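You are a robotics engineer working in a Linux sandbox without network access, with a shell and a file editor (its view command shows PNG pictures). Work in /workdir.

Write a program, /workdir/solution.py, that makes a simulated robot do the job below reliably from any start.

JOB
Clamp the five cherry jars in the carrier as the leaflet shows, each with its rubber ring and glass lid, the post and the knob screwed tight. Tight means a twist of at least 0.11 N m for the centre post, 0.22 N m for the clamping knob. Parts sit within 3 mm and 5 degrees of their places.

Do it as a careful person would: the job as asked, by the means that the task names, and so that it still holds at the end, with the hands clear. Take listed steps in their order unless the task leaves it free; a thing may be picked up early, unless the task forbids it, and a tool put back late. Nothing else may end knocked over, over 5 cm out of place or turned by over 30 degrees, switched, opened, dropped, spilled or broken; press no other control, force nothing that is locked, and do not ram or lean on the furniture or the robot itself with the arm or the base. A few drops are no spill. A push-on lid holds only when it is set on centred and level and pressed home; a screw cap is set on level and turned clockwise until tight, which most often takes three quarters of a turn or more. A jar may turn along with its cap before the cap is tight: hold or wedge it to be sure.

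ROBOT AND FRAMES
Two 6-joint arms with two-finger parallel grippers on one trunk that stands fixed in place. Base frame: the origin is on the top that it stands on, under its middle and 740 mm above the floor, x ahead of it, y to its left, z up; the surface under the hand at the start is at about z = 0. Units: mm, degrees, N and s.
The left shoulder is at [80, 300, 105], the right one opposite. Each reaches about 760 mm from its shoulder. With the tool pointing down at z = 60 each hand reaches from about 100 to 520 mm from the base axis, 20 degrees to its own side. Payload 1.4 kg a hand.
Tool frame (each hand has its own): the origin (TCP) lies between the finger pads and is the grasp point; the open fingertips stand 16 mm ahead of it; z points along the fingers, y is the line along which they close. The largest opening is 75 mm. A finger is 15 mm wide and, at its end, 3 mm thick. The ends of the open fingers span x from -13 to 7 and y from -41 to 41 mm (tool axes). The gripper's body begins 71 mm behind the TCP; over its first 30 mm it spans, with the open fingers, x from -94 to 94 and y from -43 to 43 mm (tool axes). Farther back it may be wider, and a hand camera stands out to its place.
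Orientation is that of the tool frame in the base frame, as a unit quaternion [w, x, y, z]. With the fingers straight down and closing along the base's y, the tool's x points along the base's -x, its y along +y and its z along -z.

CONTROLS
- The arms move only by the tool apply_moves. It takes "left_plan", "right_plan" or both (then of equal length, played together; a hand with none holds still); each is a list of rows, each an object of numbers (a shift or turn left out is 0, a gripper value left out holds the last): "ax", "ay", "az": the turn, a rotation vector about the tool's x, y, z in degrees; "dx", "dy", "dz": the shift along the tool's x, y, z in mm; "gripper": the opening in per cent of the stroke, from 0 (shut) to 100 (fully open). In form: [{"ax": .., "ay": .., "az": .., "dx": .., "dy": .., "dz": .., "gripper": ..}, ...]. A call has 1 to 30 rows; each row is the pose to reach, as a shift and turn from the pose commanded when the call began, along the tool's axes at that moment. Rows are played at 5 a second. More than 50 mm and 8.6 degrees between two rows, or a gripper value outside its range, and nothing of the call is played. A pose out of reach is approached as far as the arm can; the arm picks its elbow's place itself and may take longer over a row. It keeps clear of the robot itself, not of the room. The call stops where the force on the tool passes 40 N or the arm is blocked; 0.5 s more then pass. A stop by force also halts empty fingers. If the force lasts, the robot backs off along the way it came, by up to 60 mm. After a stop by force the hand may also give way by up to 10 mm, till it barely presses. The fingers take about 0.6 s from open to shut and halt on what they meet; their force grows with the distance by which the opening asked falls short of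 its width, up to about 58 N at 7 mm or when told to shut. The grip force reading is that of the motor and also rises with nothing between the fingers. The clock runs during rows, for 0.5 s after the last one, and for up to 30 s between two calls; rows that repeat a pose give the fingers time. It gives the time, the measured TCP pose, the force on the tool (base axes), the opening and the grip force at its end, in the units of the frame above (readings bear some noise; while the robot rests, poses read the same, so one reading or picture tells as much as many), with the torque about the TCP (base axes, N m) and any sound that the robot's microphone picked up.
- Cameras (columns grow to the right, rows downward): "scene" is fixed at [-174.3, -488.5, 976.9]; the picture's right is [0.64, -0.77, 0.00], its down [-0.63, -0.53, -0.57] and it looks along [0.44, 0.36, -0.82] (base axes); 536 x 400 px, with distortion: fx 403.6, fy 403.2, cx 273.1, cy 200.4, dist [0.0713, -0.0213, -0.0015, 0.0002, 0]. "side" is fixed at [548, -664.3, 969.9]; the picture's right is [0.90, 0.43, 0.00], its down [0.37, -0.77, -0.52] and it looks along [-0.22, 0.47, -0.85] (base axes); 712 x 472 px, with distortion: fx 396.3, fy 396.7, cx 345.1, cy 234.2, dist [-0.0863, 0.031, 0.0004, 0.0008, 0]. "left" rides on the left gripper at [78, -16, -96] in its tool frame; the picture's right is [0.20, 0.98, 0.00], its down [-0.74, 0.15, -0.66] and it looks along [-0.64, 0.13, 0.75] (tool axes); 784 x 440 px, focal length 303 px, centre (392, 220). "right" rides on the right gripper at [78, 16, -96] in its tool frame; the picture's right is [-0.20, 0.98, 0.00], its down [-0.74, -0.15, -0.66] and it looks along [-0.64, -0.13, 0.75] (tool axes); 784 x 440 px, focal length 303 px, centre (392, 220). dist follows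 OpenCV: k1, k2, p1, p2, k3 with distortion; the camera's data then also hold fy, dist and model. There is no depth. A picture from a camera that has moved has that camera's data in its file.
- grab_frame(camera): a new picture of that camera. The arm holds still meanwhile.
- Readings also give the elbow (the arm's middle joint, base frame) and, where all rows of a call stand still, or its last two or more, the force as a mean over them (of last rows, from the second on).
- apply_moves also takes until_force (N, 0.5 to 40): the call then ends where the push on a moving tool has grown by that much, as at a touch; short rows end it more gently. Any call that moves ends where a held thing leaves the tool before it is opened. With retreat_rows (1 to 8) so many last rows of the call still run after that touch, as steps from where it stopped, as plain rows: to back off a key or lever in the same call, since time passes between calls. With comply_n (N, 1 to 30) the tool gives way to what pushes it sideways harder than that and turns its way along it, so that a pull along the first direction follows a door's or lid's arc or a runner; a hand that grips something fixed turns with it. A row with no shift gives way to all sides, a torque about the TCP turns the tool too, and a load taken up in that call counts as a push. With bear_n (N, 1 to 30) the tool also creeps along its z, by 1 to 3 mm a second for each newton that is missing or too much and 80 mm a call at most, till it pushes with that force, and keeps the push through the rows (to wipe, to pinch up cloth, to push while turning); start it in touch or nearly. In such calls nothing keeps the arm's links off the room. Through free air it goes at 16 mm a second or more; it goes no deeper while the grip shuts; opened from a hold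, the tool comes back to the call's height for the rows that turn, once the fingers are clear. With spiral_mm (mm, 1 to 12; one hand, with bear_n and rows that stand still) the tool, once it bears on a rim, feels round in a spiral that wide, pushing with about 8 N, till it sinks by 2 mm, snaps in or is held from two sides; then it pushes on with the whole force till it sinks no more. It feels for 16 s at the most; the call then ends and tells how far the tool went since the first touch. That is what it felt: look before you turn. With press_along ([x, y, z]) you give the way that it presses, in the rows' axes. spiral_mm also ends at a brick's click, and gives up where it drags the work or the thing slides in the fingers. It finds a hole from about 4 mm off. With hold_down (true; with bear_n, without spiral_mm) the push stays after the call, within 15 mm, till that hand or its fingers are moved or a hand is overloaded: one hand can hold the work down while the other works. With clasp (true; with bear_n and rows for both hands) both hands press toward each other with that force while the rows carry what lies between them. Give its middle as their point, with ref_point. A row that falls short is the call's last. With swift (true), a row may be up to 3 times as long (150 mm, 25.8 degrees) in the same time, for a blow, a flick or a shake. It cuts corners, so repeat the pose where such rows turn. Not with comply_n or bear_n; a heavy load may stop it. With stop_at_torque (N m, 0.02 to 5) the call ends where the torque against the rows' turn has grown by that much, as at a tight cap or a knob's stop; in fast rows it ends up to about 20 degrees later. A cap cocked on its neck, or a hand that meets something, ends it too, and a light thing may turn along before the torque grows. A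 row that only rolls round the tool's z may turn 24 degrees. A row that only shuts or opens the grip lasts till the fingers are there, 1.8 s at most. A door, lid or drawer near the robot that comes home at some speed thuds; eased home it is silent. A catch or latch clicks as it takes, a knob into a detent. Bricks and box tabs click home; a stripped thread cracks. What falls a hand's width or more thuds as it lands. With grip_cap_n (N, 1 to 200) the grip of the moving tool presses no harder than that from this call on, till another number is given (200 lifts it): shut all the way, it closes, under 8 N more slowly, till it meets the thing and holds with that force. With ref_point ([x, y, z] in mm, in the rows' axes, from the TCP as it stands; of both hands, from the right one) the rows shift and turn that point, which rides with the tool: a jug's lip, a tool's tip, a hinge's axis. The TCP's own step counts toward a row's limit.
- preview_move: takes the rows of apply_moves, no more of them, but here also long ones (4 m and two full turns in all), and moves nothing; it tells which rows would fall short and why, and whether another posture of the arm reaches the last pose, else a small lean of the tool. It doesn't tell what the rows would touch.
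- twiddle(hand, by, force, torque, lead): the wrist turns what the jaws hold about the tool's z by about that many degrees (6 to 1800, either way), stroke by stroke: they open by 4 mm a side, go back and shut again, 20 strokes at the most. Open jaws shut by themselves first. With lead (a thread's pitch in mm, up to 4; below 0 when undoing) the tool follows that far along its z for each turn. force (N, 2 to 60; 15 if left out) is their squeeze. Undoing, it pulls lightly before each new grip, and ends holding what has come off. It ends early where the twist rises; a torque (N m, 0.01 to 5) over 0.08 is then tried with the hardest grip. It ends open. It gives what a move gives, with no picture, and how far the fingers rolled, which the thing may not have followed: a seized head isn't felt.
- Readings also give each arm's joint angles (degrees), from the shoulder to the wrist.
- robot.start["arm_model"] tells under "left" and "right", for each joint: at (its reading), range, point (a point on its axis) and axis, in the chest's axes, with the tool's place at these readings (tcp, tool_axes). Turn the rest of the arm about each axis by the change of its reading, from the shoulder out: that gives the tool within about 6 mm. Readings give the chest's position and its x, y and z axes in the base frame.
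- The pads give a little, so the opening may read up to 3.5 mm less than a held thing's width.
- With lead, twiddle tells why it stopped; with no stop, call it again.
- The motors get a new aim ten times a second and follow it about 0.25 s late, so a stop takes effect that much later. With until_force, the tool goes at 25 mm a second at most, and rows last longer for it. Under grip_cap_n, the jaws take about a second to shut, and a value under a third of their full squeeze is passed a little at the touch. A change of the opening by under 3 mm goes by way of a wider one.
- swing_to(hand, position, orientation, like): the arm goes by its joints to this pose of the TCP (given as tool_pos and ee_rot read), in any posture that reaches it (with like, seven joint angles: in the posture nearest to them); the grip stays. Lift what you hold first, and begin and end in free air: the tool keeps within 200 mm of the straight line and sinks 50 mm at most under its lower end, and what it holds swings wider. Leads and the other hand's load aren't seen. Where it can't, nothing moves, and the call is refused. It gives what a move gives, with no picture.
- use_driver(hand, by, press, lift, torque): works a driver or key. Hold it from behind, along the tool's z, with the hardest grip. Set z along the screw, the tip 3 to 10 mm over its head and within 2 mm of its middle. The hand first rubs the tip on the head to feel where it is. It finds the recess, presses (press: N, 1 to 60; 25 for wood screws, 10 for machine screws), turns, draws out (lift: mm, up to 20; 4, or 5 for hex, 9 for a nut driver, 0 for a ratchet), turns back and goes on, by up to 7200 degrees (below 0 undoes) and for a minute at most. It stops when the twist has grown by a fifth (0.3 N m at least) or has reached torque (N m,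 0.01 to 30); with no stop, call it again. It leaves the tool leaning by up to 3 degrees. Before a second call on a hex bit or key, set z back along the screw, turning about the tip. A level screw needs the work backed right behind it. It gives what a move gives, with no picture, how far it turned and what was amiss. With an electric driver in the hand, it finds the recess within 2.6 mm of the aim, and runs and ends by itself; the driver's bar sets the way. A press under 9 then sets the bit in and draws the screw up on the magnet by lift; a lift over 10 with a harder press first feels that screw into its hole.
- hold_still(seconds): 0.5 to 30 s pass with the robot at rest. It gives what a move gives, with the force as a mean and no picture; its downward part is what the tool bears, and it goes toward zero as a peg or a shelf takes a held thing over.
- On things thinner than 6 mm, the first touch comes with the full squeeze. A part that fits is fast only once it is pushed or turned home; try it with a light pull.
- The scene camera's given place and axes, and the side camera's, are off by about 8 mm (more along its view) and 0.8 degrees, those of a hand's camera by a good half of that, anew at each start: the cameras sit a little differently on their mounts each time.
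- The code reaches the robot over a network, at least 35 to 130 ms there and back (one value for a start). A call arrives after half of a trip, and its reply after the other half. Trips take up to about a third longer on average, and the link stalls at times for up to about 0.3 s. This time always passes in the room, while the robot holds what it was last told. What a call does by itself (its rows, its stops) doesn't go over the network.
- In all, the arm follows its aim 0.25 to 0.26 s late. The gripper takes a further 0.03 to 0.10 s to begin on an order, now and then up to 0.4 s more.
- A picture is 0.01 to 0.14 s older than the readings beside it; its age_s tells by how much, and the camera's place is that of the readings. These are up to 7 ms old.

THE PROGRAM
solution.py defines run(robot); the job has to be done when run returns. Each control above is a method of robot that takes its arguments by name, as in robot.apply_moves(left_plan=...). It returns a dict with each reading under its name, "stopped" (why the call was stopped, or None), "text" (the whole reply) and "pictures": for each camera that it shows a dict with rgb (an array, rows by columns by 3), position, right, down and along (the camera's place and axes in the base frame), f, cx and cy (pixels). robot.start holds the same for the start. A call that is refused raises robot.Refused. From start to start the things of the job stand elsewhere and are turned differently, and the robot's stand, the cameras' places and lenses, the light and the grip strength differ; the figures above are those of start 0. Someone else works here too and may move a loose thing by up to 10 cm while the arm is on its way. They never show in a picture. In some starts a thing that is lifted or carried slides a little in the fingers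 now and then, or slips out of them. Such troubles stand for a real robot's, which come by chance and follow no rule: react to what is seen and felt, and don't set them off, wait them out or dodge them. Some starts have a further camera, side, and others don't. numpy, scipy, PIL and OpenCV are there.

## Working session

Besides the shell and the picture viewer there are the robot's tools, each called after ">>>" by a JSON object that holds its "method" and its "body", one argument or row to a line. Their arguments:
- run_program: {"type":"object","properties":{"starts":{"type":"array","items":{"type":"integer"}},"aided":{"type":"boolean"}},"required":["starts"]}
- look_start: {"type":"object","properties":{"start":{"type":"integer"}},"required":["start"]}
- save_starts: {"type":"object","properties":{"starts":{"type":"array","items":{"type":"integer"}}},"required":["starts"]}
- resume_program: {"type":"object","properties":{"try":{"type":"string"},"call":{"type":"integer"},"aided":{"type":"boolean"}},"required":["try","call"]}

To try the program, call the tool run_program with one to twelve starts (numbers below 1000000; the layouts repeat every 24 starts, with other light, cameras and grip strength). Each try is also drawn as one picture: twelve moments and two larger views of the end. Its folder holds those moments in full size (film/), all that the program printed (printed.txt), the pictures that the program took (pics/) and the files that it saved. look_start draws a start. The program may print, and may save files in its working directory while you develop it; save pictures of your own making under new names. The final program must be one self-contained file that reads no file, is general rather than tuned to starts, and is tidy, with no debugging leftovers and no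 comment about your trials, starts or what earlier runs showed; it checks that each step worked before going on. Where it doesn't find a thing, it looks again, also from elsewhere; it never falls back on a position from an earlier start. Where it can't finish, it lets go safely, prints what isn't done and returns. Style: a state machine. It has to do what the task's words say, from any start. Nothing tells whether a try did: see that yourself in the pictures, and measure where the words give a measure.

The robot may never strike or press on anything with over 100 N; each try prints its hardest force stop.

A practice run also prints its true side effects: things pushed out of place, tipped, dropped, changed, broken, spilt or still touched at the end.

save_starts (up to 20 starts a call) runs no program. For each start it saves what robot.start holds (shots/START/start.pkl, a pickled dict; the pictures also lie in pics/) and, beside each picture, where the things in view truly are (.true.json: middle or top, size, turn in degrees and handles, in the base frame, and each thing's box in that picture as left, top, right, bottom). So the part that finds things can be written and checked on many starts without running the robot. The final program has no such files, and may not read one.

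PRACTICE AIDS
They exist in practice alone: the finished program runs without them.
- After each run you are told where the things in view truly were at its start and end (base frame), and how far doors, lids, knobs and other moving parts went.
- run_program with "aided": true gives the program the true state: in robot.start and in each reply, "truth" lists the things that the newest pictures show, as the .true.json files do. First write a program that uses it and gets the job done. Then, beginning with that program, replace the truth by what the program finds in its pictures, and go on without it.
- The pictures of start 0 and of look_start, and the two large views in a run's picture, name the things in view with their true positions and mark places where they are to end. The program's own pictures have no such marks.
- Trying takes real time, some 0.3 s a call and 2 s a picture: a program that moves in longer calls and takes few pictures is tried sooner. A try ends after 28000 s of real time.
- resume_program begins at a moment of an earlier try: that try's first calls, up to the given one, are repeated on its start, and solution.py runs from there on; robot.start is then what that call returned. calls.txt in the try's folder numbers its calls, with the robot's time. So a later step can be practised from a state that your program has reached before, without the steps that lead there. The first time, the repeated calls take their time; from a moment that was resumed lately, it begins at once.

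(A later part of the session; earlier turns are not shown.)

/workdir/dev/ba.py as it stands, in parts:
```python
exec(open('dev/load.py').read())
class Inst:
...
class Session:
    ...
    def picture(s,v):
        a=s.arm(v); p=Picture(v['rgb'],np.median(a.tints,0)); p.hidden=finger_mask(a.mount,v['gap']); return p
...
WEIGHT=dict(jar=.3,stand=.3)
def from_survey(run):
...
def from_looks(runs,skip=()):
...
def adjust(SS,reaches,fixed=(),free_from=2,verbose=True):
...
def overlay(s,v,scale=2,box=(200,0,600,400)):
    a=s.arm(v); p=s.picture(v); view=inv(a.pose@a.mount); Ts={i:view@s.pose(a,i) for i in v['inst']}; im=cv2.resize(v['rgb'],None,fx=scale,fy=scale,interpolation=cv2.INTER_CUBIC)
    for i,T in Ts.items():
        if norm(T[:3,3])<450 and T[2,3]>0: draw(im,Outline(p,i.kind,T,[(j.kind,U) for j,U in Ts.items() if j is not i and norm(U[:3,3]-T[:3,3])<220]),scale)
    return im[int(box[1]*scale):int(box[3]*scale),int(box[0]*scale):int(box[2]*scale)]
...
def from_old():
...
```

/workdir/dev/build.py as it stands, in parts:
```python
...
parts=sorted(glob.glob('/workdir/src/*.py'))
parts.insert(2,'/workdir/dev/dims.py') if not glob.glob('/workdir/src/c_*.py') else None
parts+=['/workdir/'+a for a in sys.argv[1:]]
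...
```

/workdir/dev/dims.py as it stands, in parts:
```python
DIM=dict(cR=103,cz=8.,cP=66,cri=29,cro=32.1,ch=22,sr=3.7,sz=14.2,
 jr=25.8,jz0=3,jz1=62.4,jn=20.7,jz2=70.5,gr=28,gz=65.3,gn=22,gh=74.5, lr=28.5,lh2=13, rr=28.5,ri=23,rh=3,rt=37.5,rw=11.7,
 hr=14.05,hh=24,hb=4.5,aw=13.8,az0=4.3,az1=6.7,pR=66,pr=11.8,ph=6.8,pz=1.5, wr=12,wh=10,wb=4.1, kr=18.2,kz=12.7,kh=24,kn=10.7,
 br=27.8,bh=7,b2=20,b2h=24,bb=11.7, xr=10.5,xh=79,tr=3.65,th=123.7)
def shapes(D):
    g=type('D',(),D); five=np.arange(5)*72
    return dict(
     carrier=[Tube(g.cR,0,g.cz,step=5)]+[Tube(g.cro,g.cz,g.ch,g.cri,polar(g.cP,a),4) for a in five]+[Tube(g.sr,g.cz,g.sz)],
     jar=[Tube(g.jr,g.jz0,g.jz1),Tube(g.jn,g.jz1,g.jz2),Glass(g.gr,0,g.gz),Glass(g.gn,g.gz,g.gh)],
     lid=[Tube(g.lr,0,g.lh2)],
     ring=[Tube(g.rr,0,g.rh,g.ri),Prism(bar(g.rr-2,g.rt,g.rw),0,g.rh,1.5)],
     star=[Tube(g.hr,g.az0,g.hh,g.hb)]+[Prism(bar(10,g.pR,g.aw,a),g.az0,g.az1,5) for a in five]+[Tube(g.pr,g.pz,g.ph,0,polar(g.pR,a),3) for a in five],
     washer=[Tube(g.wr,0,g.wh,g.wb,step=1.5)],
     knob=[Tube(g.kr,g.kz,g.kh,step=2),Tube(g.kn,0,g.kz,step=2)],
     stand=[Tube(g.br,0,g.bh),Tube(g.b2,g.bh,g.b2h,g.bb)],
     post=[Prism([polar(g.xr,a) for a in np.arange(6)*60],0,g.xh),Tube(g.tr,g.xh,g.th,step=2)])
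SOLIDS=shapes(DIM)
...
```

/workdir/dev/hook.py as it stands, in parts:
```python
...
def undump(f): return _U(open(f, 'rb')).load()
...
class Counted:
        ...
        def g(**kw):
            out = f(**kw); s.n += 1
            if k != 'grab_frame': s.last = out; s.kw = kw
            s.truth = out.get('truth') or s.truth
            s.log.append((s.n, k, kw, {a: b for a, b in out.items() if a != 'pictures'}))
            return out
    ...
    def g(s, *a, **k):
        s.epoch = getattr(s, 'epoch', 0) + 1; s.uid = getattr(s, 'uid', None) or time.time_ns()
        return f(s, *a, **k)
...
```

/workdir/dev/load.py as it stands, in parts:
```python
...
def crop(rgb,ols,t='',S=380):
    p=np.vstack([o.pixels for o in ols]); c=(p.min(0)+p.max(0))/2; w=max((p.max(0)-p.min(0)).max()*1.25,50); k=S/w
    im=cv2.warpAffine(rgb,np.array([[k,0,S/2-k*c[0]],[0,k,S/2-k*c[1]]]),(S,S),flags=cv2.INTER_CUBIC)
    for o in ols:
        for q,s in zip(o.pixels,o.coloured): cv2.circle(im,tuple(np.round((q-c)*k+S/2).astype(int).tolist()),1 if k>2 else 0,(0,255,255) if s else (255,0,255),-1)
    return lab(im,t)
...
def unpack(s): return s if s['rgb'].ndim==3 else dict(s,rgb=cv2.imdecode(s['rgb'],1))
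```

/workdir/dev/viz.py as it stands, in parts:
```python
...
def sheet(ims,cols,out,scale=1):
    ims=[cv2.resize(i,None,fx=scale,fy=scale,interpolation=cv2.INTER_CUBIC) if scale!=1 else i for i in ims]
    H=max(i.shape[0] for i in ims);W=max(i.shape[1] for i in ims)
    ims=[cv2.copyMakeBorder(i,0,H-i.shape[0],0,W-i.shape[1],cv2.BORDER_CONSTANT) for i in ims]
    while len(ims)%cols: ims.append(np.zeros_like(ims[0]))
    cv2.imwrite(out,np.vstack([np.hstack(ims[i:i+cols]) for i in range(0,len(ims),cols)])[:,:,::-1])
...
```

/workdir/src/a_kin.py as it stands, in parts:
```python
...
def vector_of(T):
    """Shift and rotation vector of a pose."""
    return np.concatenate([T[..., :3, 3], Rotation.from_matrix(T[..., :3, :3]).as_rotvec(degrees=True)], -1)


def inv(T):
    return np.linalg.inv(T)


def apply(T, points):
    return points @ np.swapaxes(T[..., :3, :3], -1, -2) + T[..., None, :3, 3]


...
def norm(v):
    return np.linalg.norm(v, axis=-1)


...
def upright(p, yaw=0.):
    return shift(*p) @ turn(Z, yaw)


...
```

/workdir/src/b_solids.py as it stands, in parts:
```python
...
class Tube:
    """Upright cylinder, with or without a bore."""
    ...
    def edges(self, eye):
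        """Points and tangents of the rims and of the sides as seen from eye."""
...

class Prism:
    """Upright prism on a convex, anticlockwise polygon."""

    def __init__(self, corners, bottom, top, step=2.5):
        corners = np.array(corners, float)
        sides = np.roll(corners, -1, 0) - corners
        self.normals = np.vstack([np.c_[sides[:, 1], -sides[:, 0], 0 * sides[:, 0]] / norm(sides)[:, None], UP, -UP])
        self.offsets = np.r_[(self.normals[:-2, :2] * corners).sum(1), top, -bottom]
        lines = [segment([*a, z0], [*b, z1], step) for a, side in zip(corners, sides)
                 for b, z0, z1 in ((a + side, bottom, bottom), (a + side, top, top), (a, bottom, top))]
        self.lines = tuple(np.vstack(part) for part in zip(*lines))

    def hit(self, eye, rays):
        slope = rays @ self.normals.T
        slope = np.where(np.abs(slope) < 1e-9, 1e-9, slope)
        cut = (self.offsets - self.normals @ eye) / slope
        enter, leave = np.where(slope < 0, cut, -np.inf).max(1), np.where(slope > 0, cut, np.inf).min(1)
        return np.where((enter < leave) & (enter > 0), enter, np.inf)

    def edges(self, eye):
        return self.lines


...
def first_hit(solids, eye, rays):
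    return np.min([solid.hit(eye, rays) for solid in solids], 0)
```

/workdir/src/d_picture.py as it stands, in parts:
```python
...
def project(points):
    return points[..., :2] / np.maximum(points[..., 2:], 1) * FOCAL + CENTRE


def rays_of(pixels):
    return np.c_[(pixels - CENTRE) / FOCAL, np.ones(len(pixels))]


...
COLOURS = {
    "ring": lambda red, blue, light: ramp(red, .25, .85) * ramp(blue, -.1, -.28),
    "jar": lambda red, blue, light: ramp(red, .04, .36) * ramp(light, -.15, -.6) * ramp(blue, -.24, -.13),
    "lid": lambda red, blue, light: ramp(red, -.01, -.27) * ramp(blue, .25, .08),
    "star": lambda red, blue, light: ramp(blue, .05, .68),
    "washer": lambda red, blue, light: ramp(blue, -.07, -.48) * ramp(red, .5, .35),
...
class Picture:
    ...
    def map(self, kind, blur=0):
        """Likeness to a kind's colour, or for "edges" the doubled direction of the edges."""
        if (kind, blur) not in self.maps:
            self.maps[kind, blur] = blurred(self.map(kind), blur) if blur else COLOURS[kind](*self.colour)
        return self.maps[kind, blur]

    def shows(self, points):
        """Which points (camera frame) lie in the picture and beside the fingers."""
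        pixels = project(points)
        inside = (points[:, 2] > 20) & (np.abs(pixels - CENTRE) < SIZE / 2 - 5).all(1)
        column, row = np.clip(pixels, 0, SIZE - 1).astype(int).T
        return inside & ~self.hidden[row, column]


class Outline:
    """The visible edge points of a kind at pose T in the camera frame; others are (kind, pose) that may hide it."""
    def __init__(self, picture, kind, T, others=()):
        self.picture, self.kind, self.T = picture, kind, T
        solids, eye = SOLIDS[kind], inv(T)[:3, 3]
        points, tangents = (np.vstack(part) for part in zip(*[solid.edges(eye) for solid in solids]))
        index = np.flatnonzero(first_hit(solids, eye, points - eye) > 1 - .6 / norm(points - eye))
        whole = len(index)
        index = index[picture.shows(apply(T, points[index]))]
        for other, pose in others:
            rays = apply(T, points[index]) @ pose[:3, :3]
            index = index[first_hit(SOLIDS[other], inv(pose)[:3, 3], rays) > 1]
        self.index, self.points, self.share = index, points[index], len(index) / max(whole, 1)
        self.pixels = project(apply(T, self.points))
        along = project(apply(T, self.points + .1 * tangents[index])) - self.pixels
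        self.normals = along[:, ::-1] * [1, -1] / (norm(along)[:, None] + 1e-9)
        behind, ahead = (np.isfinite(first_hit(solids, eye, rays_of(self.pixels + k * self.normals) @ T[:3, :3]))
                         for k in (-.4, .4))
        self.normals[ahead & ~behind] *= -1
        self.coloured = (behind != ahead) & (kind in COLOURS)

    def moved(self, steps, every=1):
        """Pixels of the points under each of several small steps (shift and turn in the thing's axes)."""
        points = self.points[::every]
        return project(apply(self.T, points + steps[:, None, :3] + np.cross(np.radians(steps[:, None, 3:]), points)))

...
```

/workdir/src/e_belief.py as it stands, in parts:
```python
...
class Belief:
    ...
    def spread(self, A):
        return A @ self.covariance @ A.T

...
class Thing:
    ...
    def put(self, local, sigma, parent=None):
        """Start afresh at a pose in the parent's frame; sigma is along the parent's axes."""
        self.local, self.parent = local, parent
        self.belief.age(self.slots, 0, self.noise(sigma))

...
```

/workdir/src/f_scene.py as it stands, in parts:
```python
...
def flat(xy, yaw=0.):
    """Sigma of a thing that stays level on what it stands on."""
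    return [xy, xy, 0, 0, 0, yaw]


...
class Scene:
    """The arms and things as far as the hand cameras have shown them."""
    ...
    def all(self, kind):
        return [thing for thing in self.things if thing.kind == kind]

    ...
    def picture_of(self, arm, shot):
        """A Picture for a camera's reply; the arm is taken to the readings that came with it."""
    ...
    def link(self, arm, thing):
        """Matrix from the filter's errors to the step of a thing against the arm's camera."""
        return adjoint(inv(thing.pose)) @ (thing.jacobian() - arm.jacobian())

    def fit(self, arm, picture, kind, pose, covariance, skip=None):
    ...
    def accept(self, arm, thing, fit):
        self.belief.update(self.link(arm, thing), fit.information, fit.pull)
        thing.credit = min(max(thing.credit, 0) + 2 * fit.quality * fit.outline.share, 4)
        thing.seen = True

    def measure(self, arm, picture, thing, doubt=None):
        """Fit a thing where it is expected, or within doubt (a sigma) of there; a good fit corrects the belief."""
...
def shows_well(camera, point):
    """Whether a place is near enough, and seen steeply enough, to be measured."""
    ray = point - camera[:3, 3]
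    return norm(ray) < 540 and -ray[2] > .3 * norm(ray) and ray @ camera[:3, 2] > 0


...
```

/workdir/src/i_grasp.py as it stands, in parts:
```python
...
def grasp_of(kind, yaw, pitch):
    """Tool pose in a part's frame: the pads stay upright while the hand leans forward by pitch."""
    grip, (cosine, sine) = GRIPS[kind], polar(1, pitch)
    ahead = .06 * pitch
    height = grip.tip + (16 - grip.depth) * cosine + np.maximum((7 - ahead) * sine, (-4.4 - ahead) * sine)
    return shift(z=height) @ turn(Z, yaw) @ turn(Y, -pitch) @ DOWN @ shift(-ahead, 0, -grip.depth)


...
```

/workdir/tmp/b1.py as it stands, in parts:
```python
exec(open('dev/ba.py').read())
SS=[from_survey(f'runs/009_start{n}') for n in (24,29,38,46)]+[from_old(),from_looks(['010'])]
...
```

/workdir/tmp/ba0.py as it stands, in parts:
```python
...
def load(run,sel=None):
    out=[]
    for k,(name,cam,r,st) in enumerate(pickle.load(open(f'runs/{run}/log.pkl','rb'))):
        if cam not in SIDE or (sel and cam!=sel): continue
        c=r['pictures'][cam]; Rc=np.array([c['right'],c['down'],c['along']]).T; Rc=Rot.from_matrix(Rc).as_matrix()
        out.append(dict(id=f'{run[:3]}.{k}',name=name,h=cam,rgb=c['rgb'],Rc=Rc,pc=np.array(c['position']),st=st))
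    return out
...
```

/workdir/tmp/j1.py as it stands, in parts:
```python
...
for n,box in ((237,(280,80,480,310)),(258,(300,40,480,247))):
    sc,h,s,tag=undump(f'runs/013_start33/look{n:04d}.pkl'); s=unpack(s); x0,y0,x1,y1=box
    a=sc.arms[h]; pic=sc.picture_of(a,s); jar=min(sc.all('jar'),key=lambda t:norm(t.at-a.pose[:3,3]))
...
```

View /workdir/tmp/a.png

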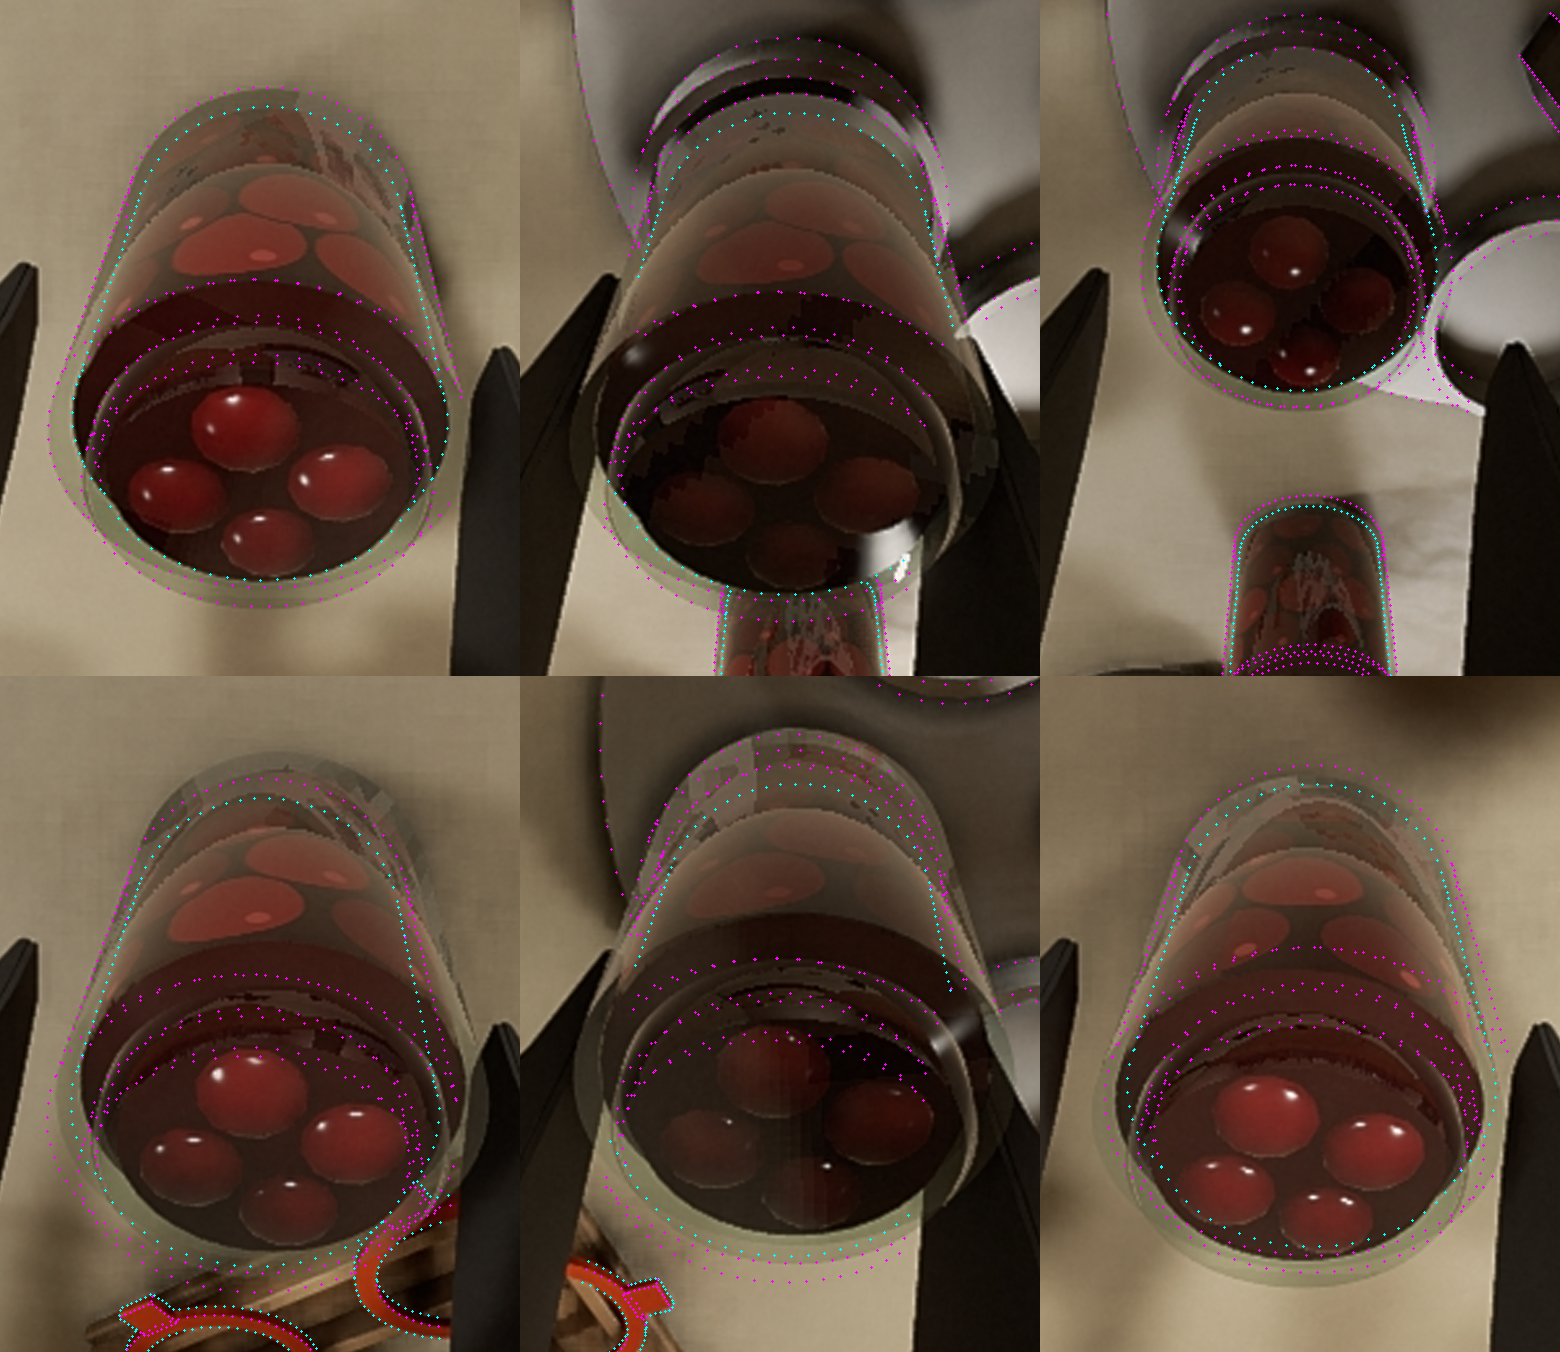

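```bash
cd /workdir && python - <<'E'
p='/workdir/src/b_solids.py'; s=open(p).read()
s=s.replace('''class Prism:''','''class Filling(Tube):
    """A cylinder behind glass, of which only the silhouette shows."""


class Prism:''')
open(p,'w').write(s)
p='/workdir/dev/dims.py'; s=open(p).read()
s=s.replace("jar=[Tube(g.jr,g.jz0,g.jz1),Tube(g.jn,","jar=[Filling(g.jr,g.jz0,g.jz1),Filling(g.jn,")
s=s.replace('jr=25.8,jz0=3,jz1=62.4,jn=20.7,jz2=70.5,gr=28,gz=65.3,gn=22,gh=74.5,','jr=25.7,jz0=3,jz1=61.5,jn=20.7,jz2=69.5,gr=28,gz=65,gn=22.2,gh=73,')
open(p,'w').write(s)
p='/workdir/src/d_picture.py'; s=open(p).read()
a=s.index("        points, tangents = (np.vstack(part) for part in zip(*[solid.edges(eye)"); b=s.index("    def moved(self")
s=s[:a]+'''        edges = [solid.edges(eye) for solid in solids]
        points, tangents = (np.vstack(part) for part in zip(*edges))
        veiled = np.repeat([isinstance(solid, Filling) for solid in solids], [len(edge[0]) for edge in edges])
        index = np.flatnonzero(first_hit(solids, eye, points - eye) > 1 - .6 / norm(points - eye))
        whole = len(index)
        index = index[picture.shows(apply(T, points[index]))]
        for other, pose in others:
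            rays = apply(T, points[index]) @ pose[:3, :3]
            index = index[first_hit(SOLIDS[other], inv(pose)[:3, 3], rays) > 1]
        self.share = len(index) / max(whole, 1)
        pixels = project(apply(T, points[index]))
        along = project(apply(T, points[index] + .1 * tangents[index])) - pixels
        normals = along[:, ::-1] * [1, -1] / (norm(along)[:, None] + 1e-9)
        behind, ahead = (np.isfinite(first_hit(solids, eye, rays_of(pixels + k * normals) @ T[:3, :3])) for k in (-.4, .4))
        normals[ahead & ~behind] *= -1
        keep = (behind != ahead) | ~veiled[index]
        self.index, self.points, self.pixels, self.normals = index[keep], points[index[keep]], pixels[keep], normals[keep]
        self.coloured = (behind != ahead)[keep] & (kind in COLOURS)

'''+s[b:]
open(p,'w').write(s)
E
cat > tmp/j3.py <<'E'
exec(open('dev/load.py').read())
import sys
ims=[]
for n in map(int,sys.argv[1].split(',')):
    sc,h,s,tag=undump(f'runs/013_start33/look{n:04d}.pkl'); s=unpack(s)
    a=sc.arms[h]; pic=sc.picture_of(a,s); jar=min(sc.all('jar'),key=lambda t:norm(t.at-a.pose[:3,3]))
    for t in sc.things:
        if t.kind!='jar' and shows_well(a.camera,t.at): sc.measure(a,pic,t)
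    if jar is a.held: jar.put(inv(grasp_of('jar',0,0)),[3,.3,3,.5,1,0],a)
    else: jar.put(upright([*jar.local[:2,3],8*(jar.parent is not None)]),flat(4),jar.parent)
    T0=jar.local; f=sc.measure(a,pic,jar); print(n,tag,'edge %.2f col %.2f agr %.2f sur %.1f'%(f.edge,f.colour,f.agreement,f.surprise),vector_of(inv(T0)@jar.local))
    ims.append(crop(s['rgb'],[f.outline],n,400))
sheet(ims,4,'tmp/a.png')
E
python tmp/j3.py 234,237,242,251,258,262,265,271,283,299,302,305
```

```text
234 approach jar edge 0.75 col 0.29 agr 0.58 sur 0.6 [-0.31 -0.19  0.    0.    0.    0.  ]
237 grasp jar edge 0.78 col 0.19 agr 0.52 sur 1.2 [-0.28 -0.66  0.    0.    0.    0.  ]
242 grasp jar edge 0.77 col 0.15 agr 0.58 sur 1.5 [-1.25 -0.02  4.19 -0.01 -0.09 -0.  ]
251 carry jar edge 0.64 col 0.04 agr 0.46 sur 1.5 [0. 0. 0. 0. 0. 0.]
258 check jar edge 0.72 col 0.16 agr 0.60 sur 0.4 [-0.22  0.73  0.    0.    0.    0.  ]
262 approach jar edge 0.70 col 0.35 agr 0.54 sur 0.5 [-0.8  -1.63  0.    0.    0.    0.  ]
265 grasp jar edge 0.62 col 0.22 agr 0.45 sur 1.3 [-2.93  3.64  0.    0.    0.    0.  ]
271 grasp jar edge 0.59 col 0.10 agr 0.39 sur 2.4 [0. 0. 0. 0. 0. 0.]
283 carry jar edge 0.61 col 0.13 agr 0.35 sur 2.4 [-6.81 -0.09  0.17 -0.3   0.39 -0.  ]
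299 approach jar edge 0.77 col 0.34 agr 0.58 sur 0.6 [ 0.48 -0.52  0.    0.    0.    0.  ]
302 grasp jar edge 0.66 col 0.29 agr 0.42 sur 1.0 [ 0.3  -0.75  0.    0.    0.    0.  ]
305 grasp jar edge 0.71 col 0.13 agr 0.56 sur 0.8 [ 0.68  0.08  1.11 -0.23  0.38 -0.  ]
```

View /workdir/tmp/a.png

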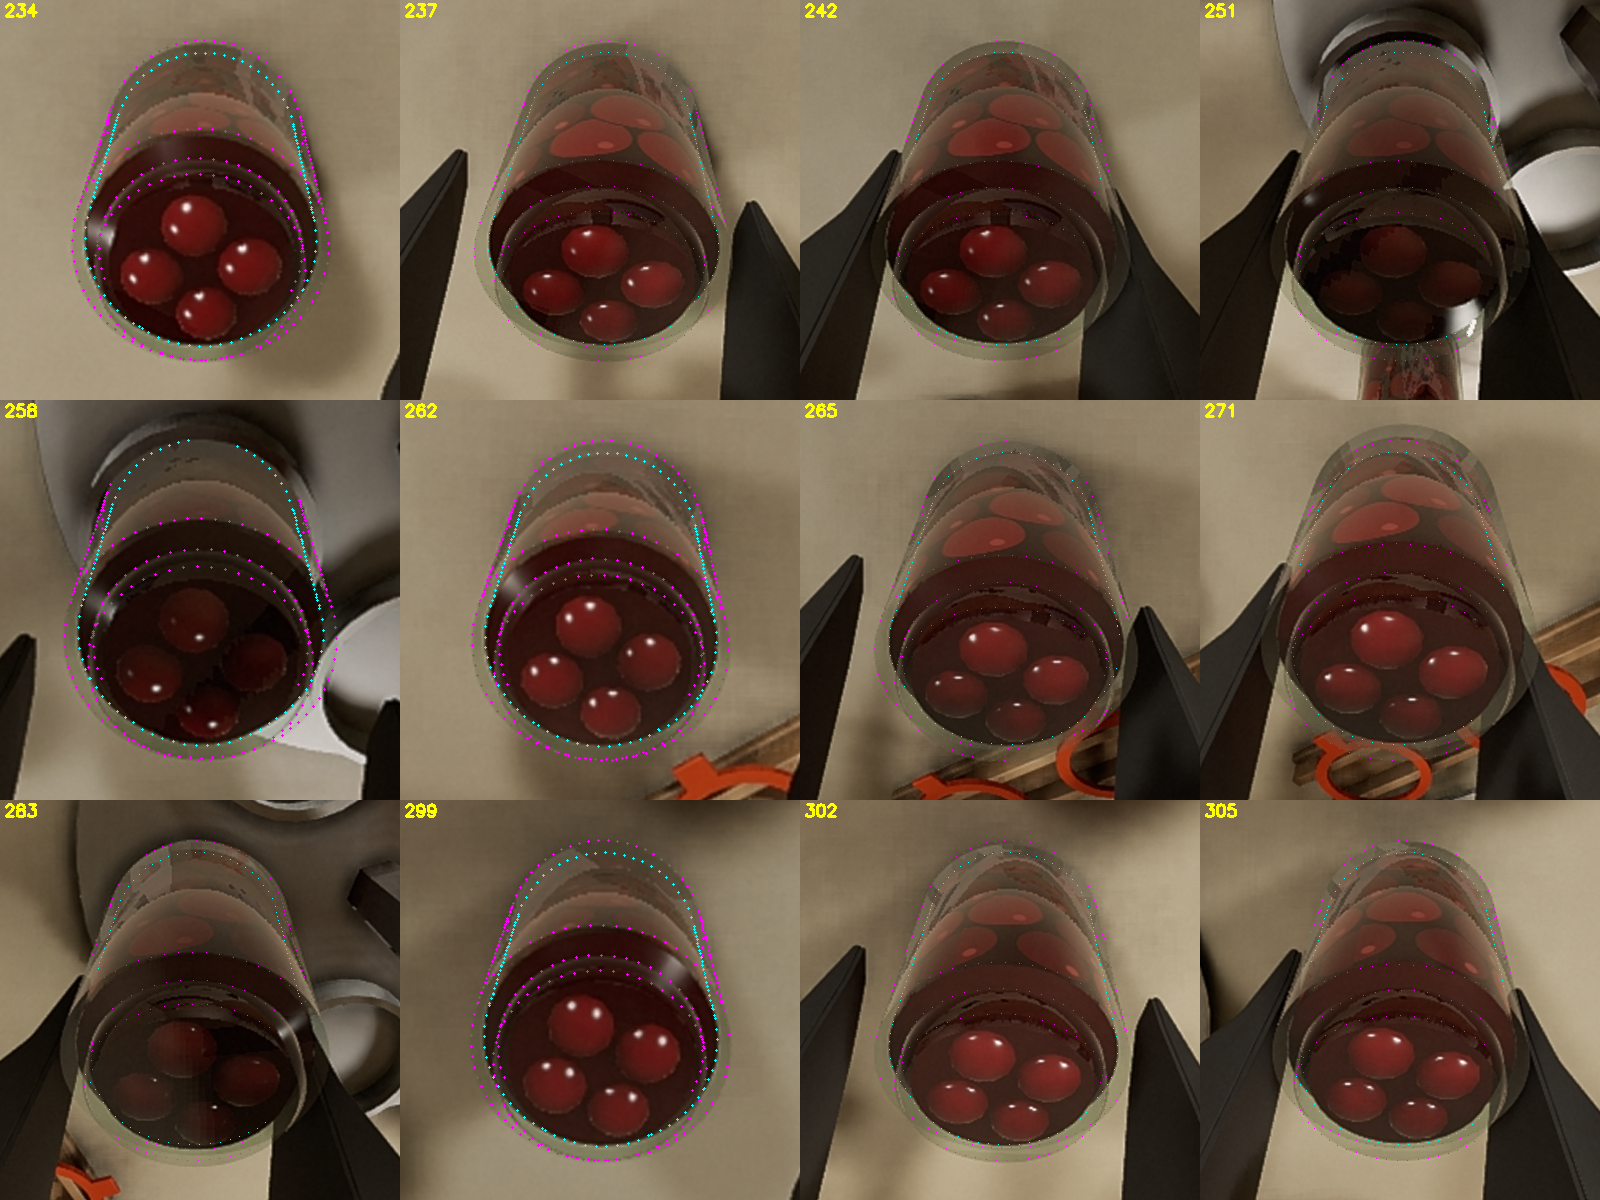

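```bash
cd /workdir && cat > tmp/b2.py <<'E'
exec(open('dev/ba.py').read())
WEIGHT['jar']=1
_follow=Scene.follow
def follow(sc,a,pic):
    jar=min(sc.all('jar'),key=lambda t:norm(t.at-a.pose[:3,3]))
    for t in sc.things:
        t.seen=False
        if t.kind!='jar' and shows_well(a.camera,t.at): sc.measure(a,pic,t)
    ep=jar.epoch
    if jar is a.held:
        if abs(jar.local[0,2])>.12: return
        jar.put(inv(grasp_of('jar',0,0)),[4,.3,3,.5,.7,0],a)
    else: jar.put(upright([*jar.local[:2,3],8*(jar.parent is not None)]),flat(4),jar.parent)
    jar.epoch=ep; f=sc.fit(a,pic,'jar',jar.pose,sc.belief.spread(sc.link(a,jar)),jar)
    if f.in_view and f.agreement>.33: sc.accept(a,jar,f)
Scene.follow=follow
s=from_looks(['013_start33'],skip=set(range(0,233))|set(range(289,298))|set(range(410,500))|{260,271})
print(len(s.views))
for i in s.inst:
    if i.kind=='jar':
        if i.hand: i.prior=inv(grasp_of('jar',0,0)); i.sigma=np.array([4,.3,3,.5,.7,.01]) if abs(i.local[0,2])<.12 else np.array([9,9,9,9,9,.01])
        elif i.local[2,3]>3:
            i.local=upright([*i.local[:2,3],8]); i.prior=i.local.copy(); i.sigma=np.array([2,2,.2,.1,.1,.01])
fixed=[k for k in DIM if k[0] not in 'jg']+['jz0','gr']
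adjust([s],[4,4,3,3,2.5,2,2,2,1.5,1.5,1.5],fixed=fixed,free_from=2)
ims=[overlay(s,v,2.6,(280,60,480,320)) for v in s.views if v['f'][-7:-4] in('237','251','258','265','283','302')]; sheet(ims,3,'tmp/a.png')
for i in s.inst:
    if i.kind=='jar' and i.hand: print(i.hand,vector_of(inv(i.prior)@i.local))
E
timeout 550 python tmp/b2.py | tail -9
```

```text
1.5 {'ring': 0.21, 'jar': 0.34, 'carrier': 0.75, 'post': 0.44, 'knob': 0.36, 'lid': 0.51, 'star': 0.34, 'washer': 0.14}
jr=25.65(0.02) jz1=60.68(0.07) jn=19.54(0.08) jz2=69.31(0.09) gz=64.44(0.05) gn=22.32(0.01) gh=71.96(0.05)
left [-1.35  0.01  5.36 -0.13 -0.21 -0.  ]
left [-7.88  0.15  4.09 -0.09  0.   -0.  ]
left [0.72 0.15 2.08 0.09 0.49 0.  ]
left [ 0.67  0.02  2.41 -0.04 -0.15 -0.  ]
left [ -9.17   0.36 -16.62   0.2    9.24  -0.  ]
left [-1.45  0.    1.64 -0.17 -0.32 -0.  ]
left [-0.42 -0.37 -1.49 -0.1   0.44 -0.  ]
```

View /workdir/tmp/a.png

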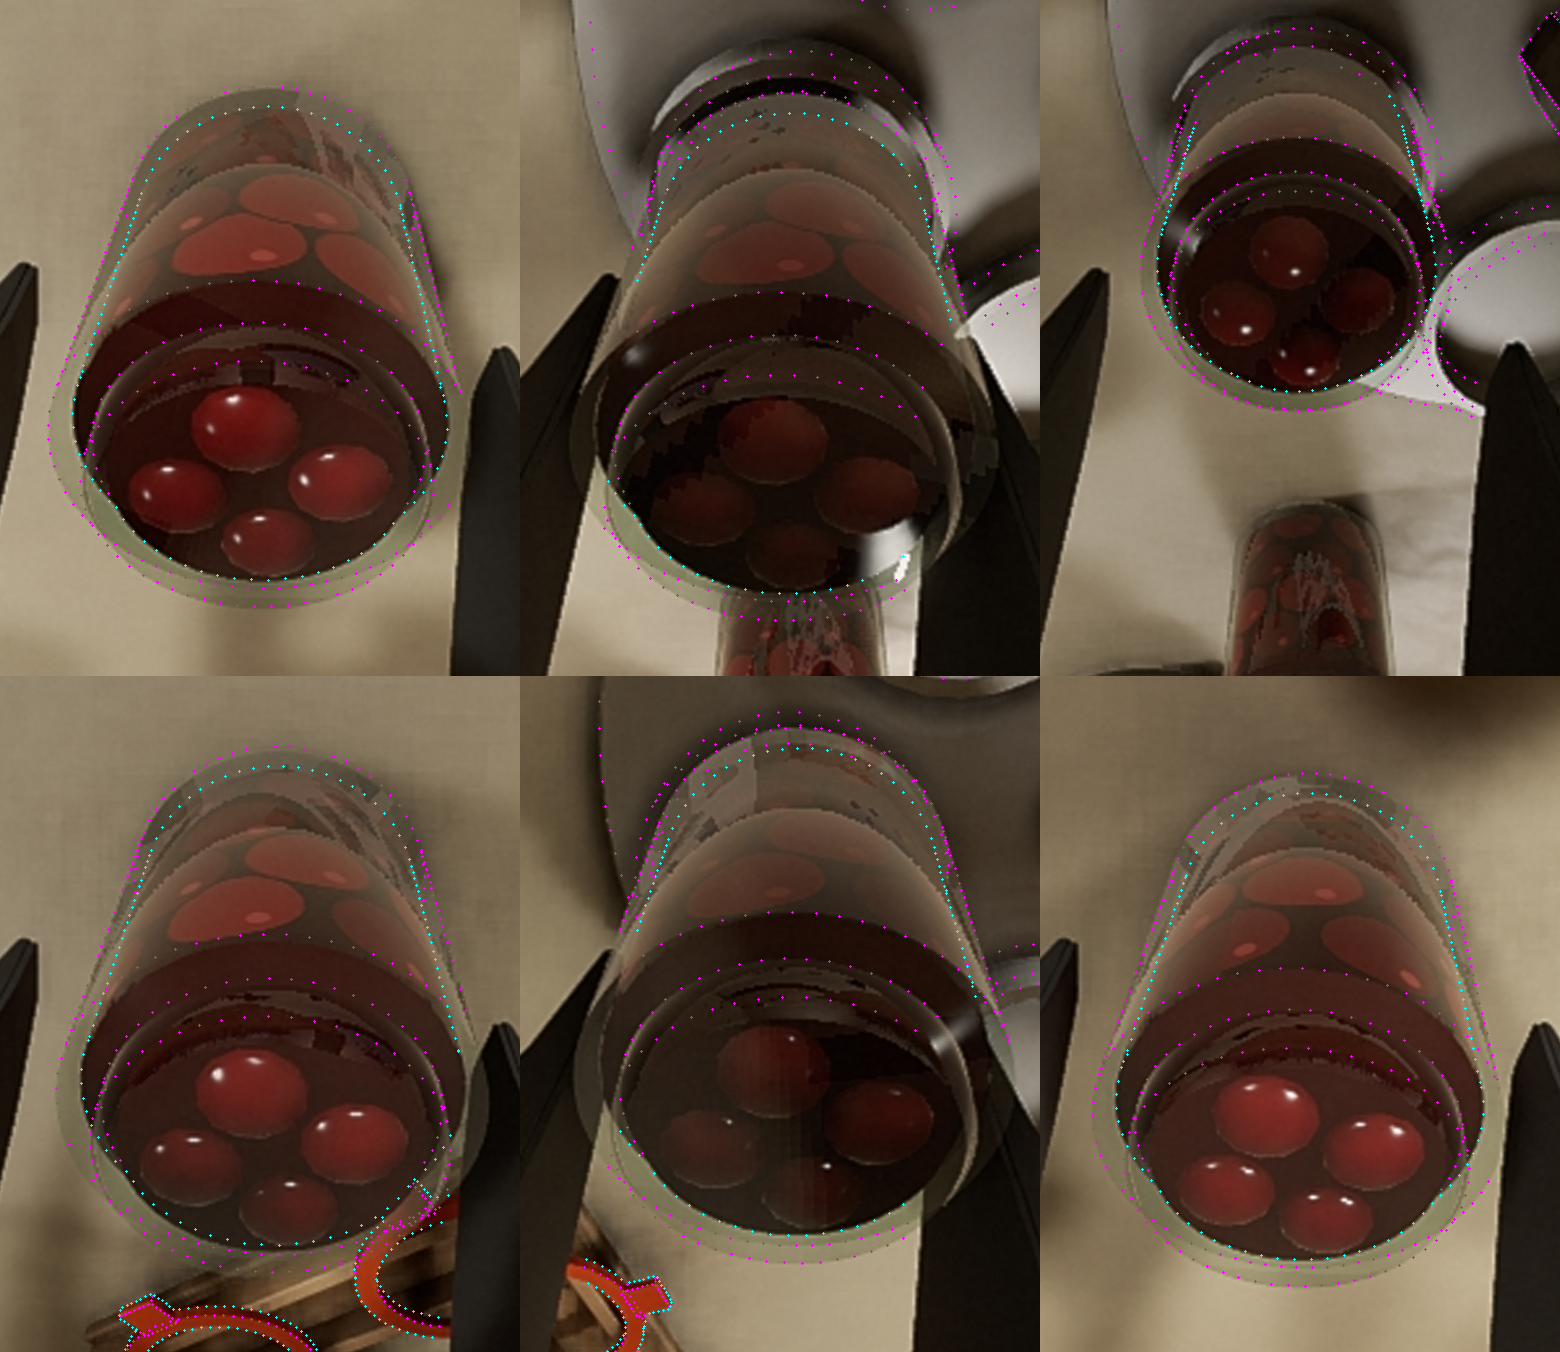

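```bash
cd /workdir && python - <<'E'
s=open('tmp/b2.py').read()
s=s.replace("skip=set(range(0,233))|set(range(289,298))|set(range(410,500))|{260,271})","skip=set(range(0,233))|set(range(243,298))|set(range(306,500)))")
s=s.replace("adjust([s],[4,4,3,3,2.5,2,2,2,1.5,1.5,1.5],fixed=fixed,free_from=2)","SS=[s]+[from_survey(f'runs/009_start{n}') for n in (24,29,38)]+[from_old()]\nadjust(SS,[4,3,3,2.5,2,2,2,1.5,1.5],fixed=fixed,free_from=2)")
s=s[:s.index('ims=[')]+'''
ims=[]
for s in SS[1:]:
  C=[]
  for v in s.views:
    a=s.arm(v); cam=a.pose@a.mount
    for i in s.inst:
        if i.kind=='jar':
            T=inv(cam)@i.local; r=i.local[:3,3]+[0,0,65]-cam[:3,3]
            if T[2,3]>0 and -r[2]/norm(r)<.7:
                o=Outline(s.picture(v),'jar',T)
                if o.share>.9: C.append((norm(r),v,o))
  for d,v,o in sorted(C,key=lambda c:c[0])[:2]: ims.append(crop(v['rgb'],[o],int(d),400))
sheet(ims,4,'tmp/a.png')
'''
open('tmp/b3.py','w').write(s)
E
timeout 570 python tmp/b3.py | tail -3
```

```text
1.5 {'ring': 0.21, 'jar': 0.36, 'carrier': 0.27, 'post': 0.53, 'washer': 0.23, 'knob': 0.33, 'lid': 0.41, 'star': 0.37, 'stand': 0.34}
1.5 {'ring': 0.2, 'jar': 0.35, 'carrier': 0.27, 'post': 0.56, 'washer': 0.23, 'knob': 0.33, 'lid': 0.41, 'star': 0.37, 'stand': 0.34}
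jr=25.59(0.03) jz1=61.17(0.06) jn=19.42(0.04) jz2=69.95(0.06) gz=64.97(0.04) gn=22.40(0.01) gh=72.37(0.04)
```

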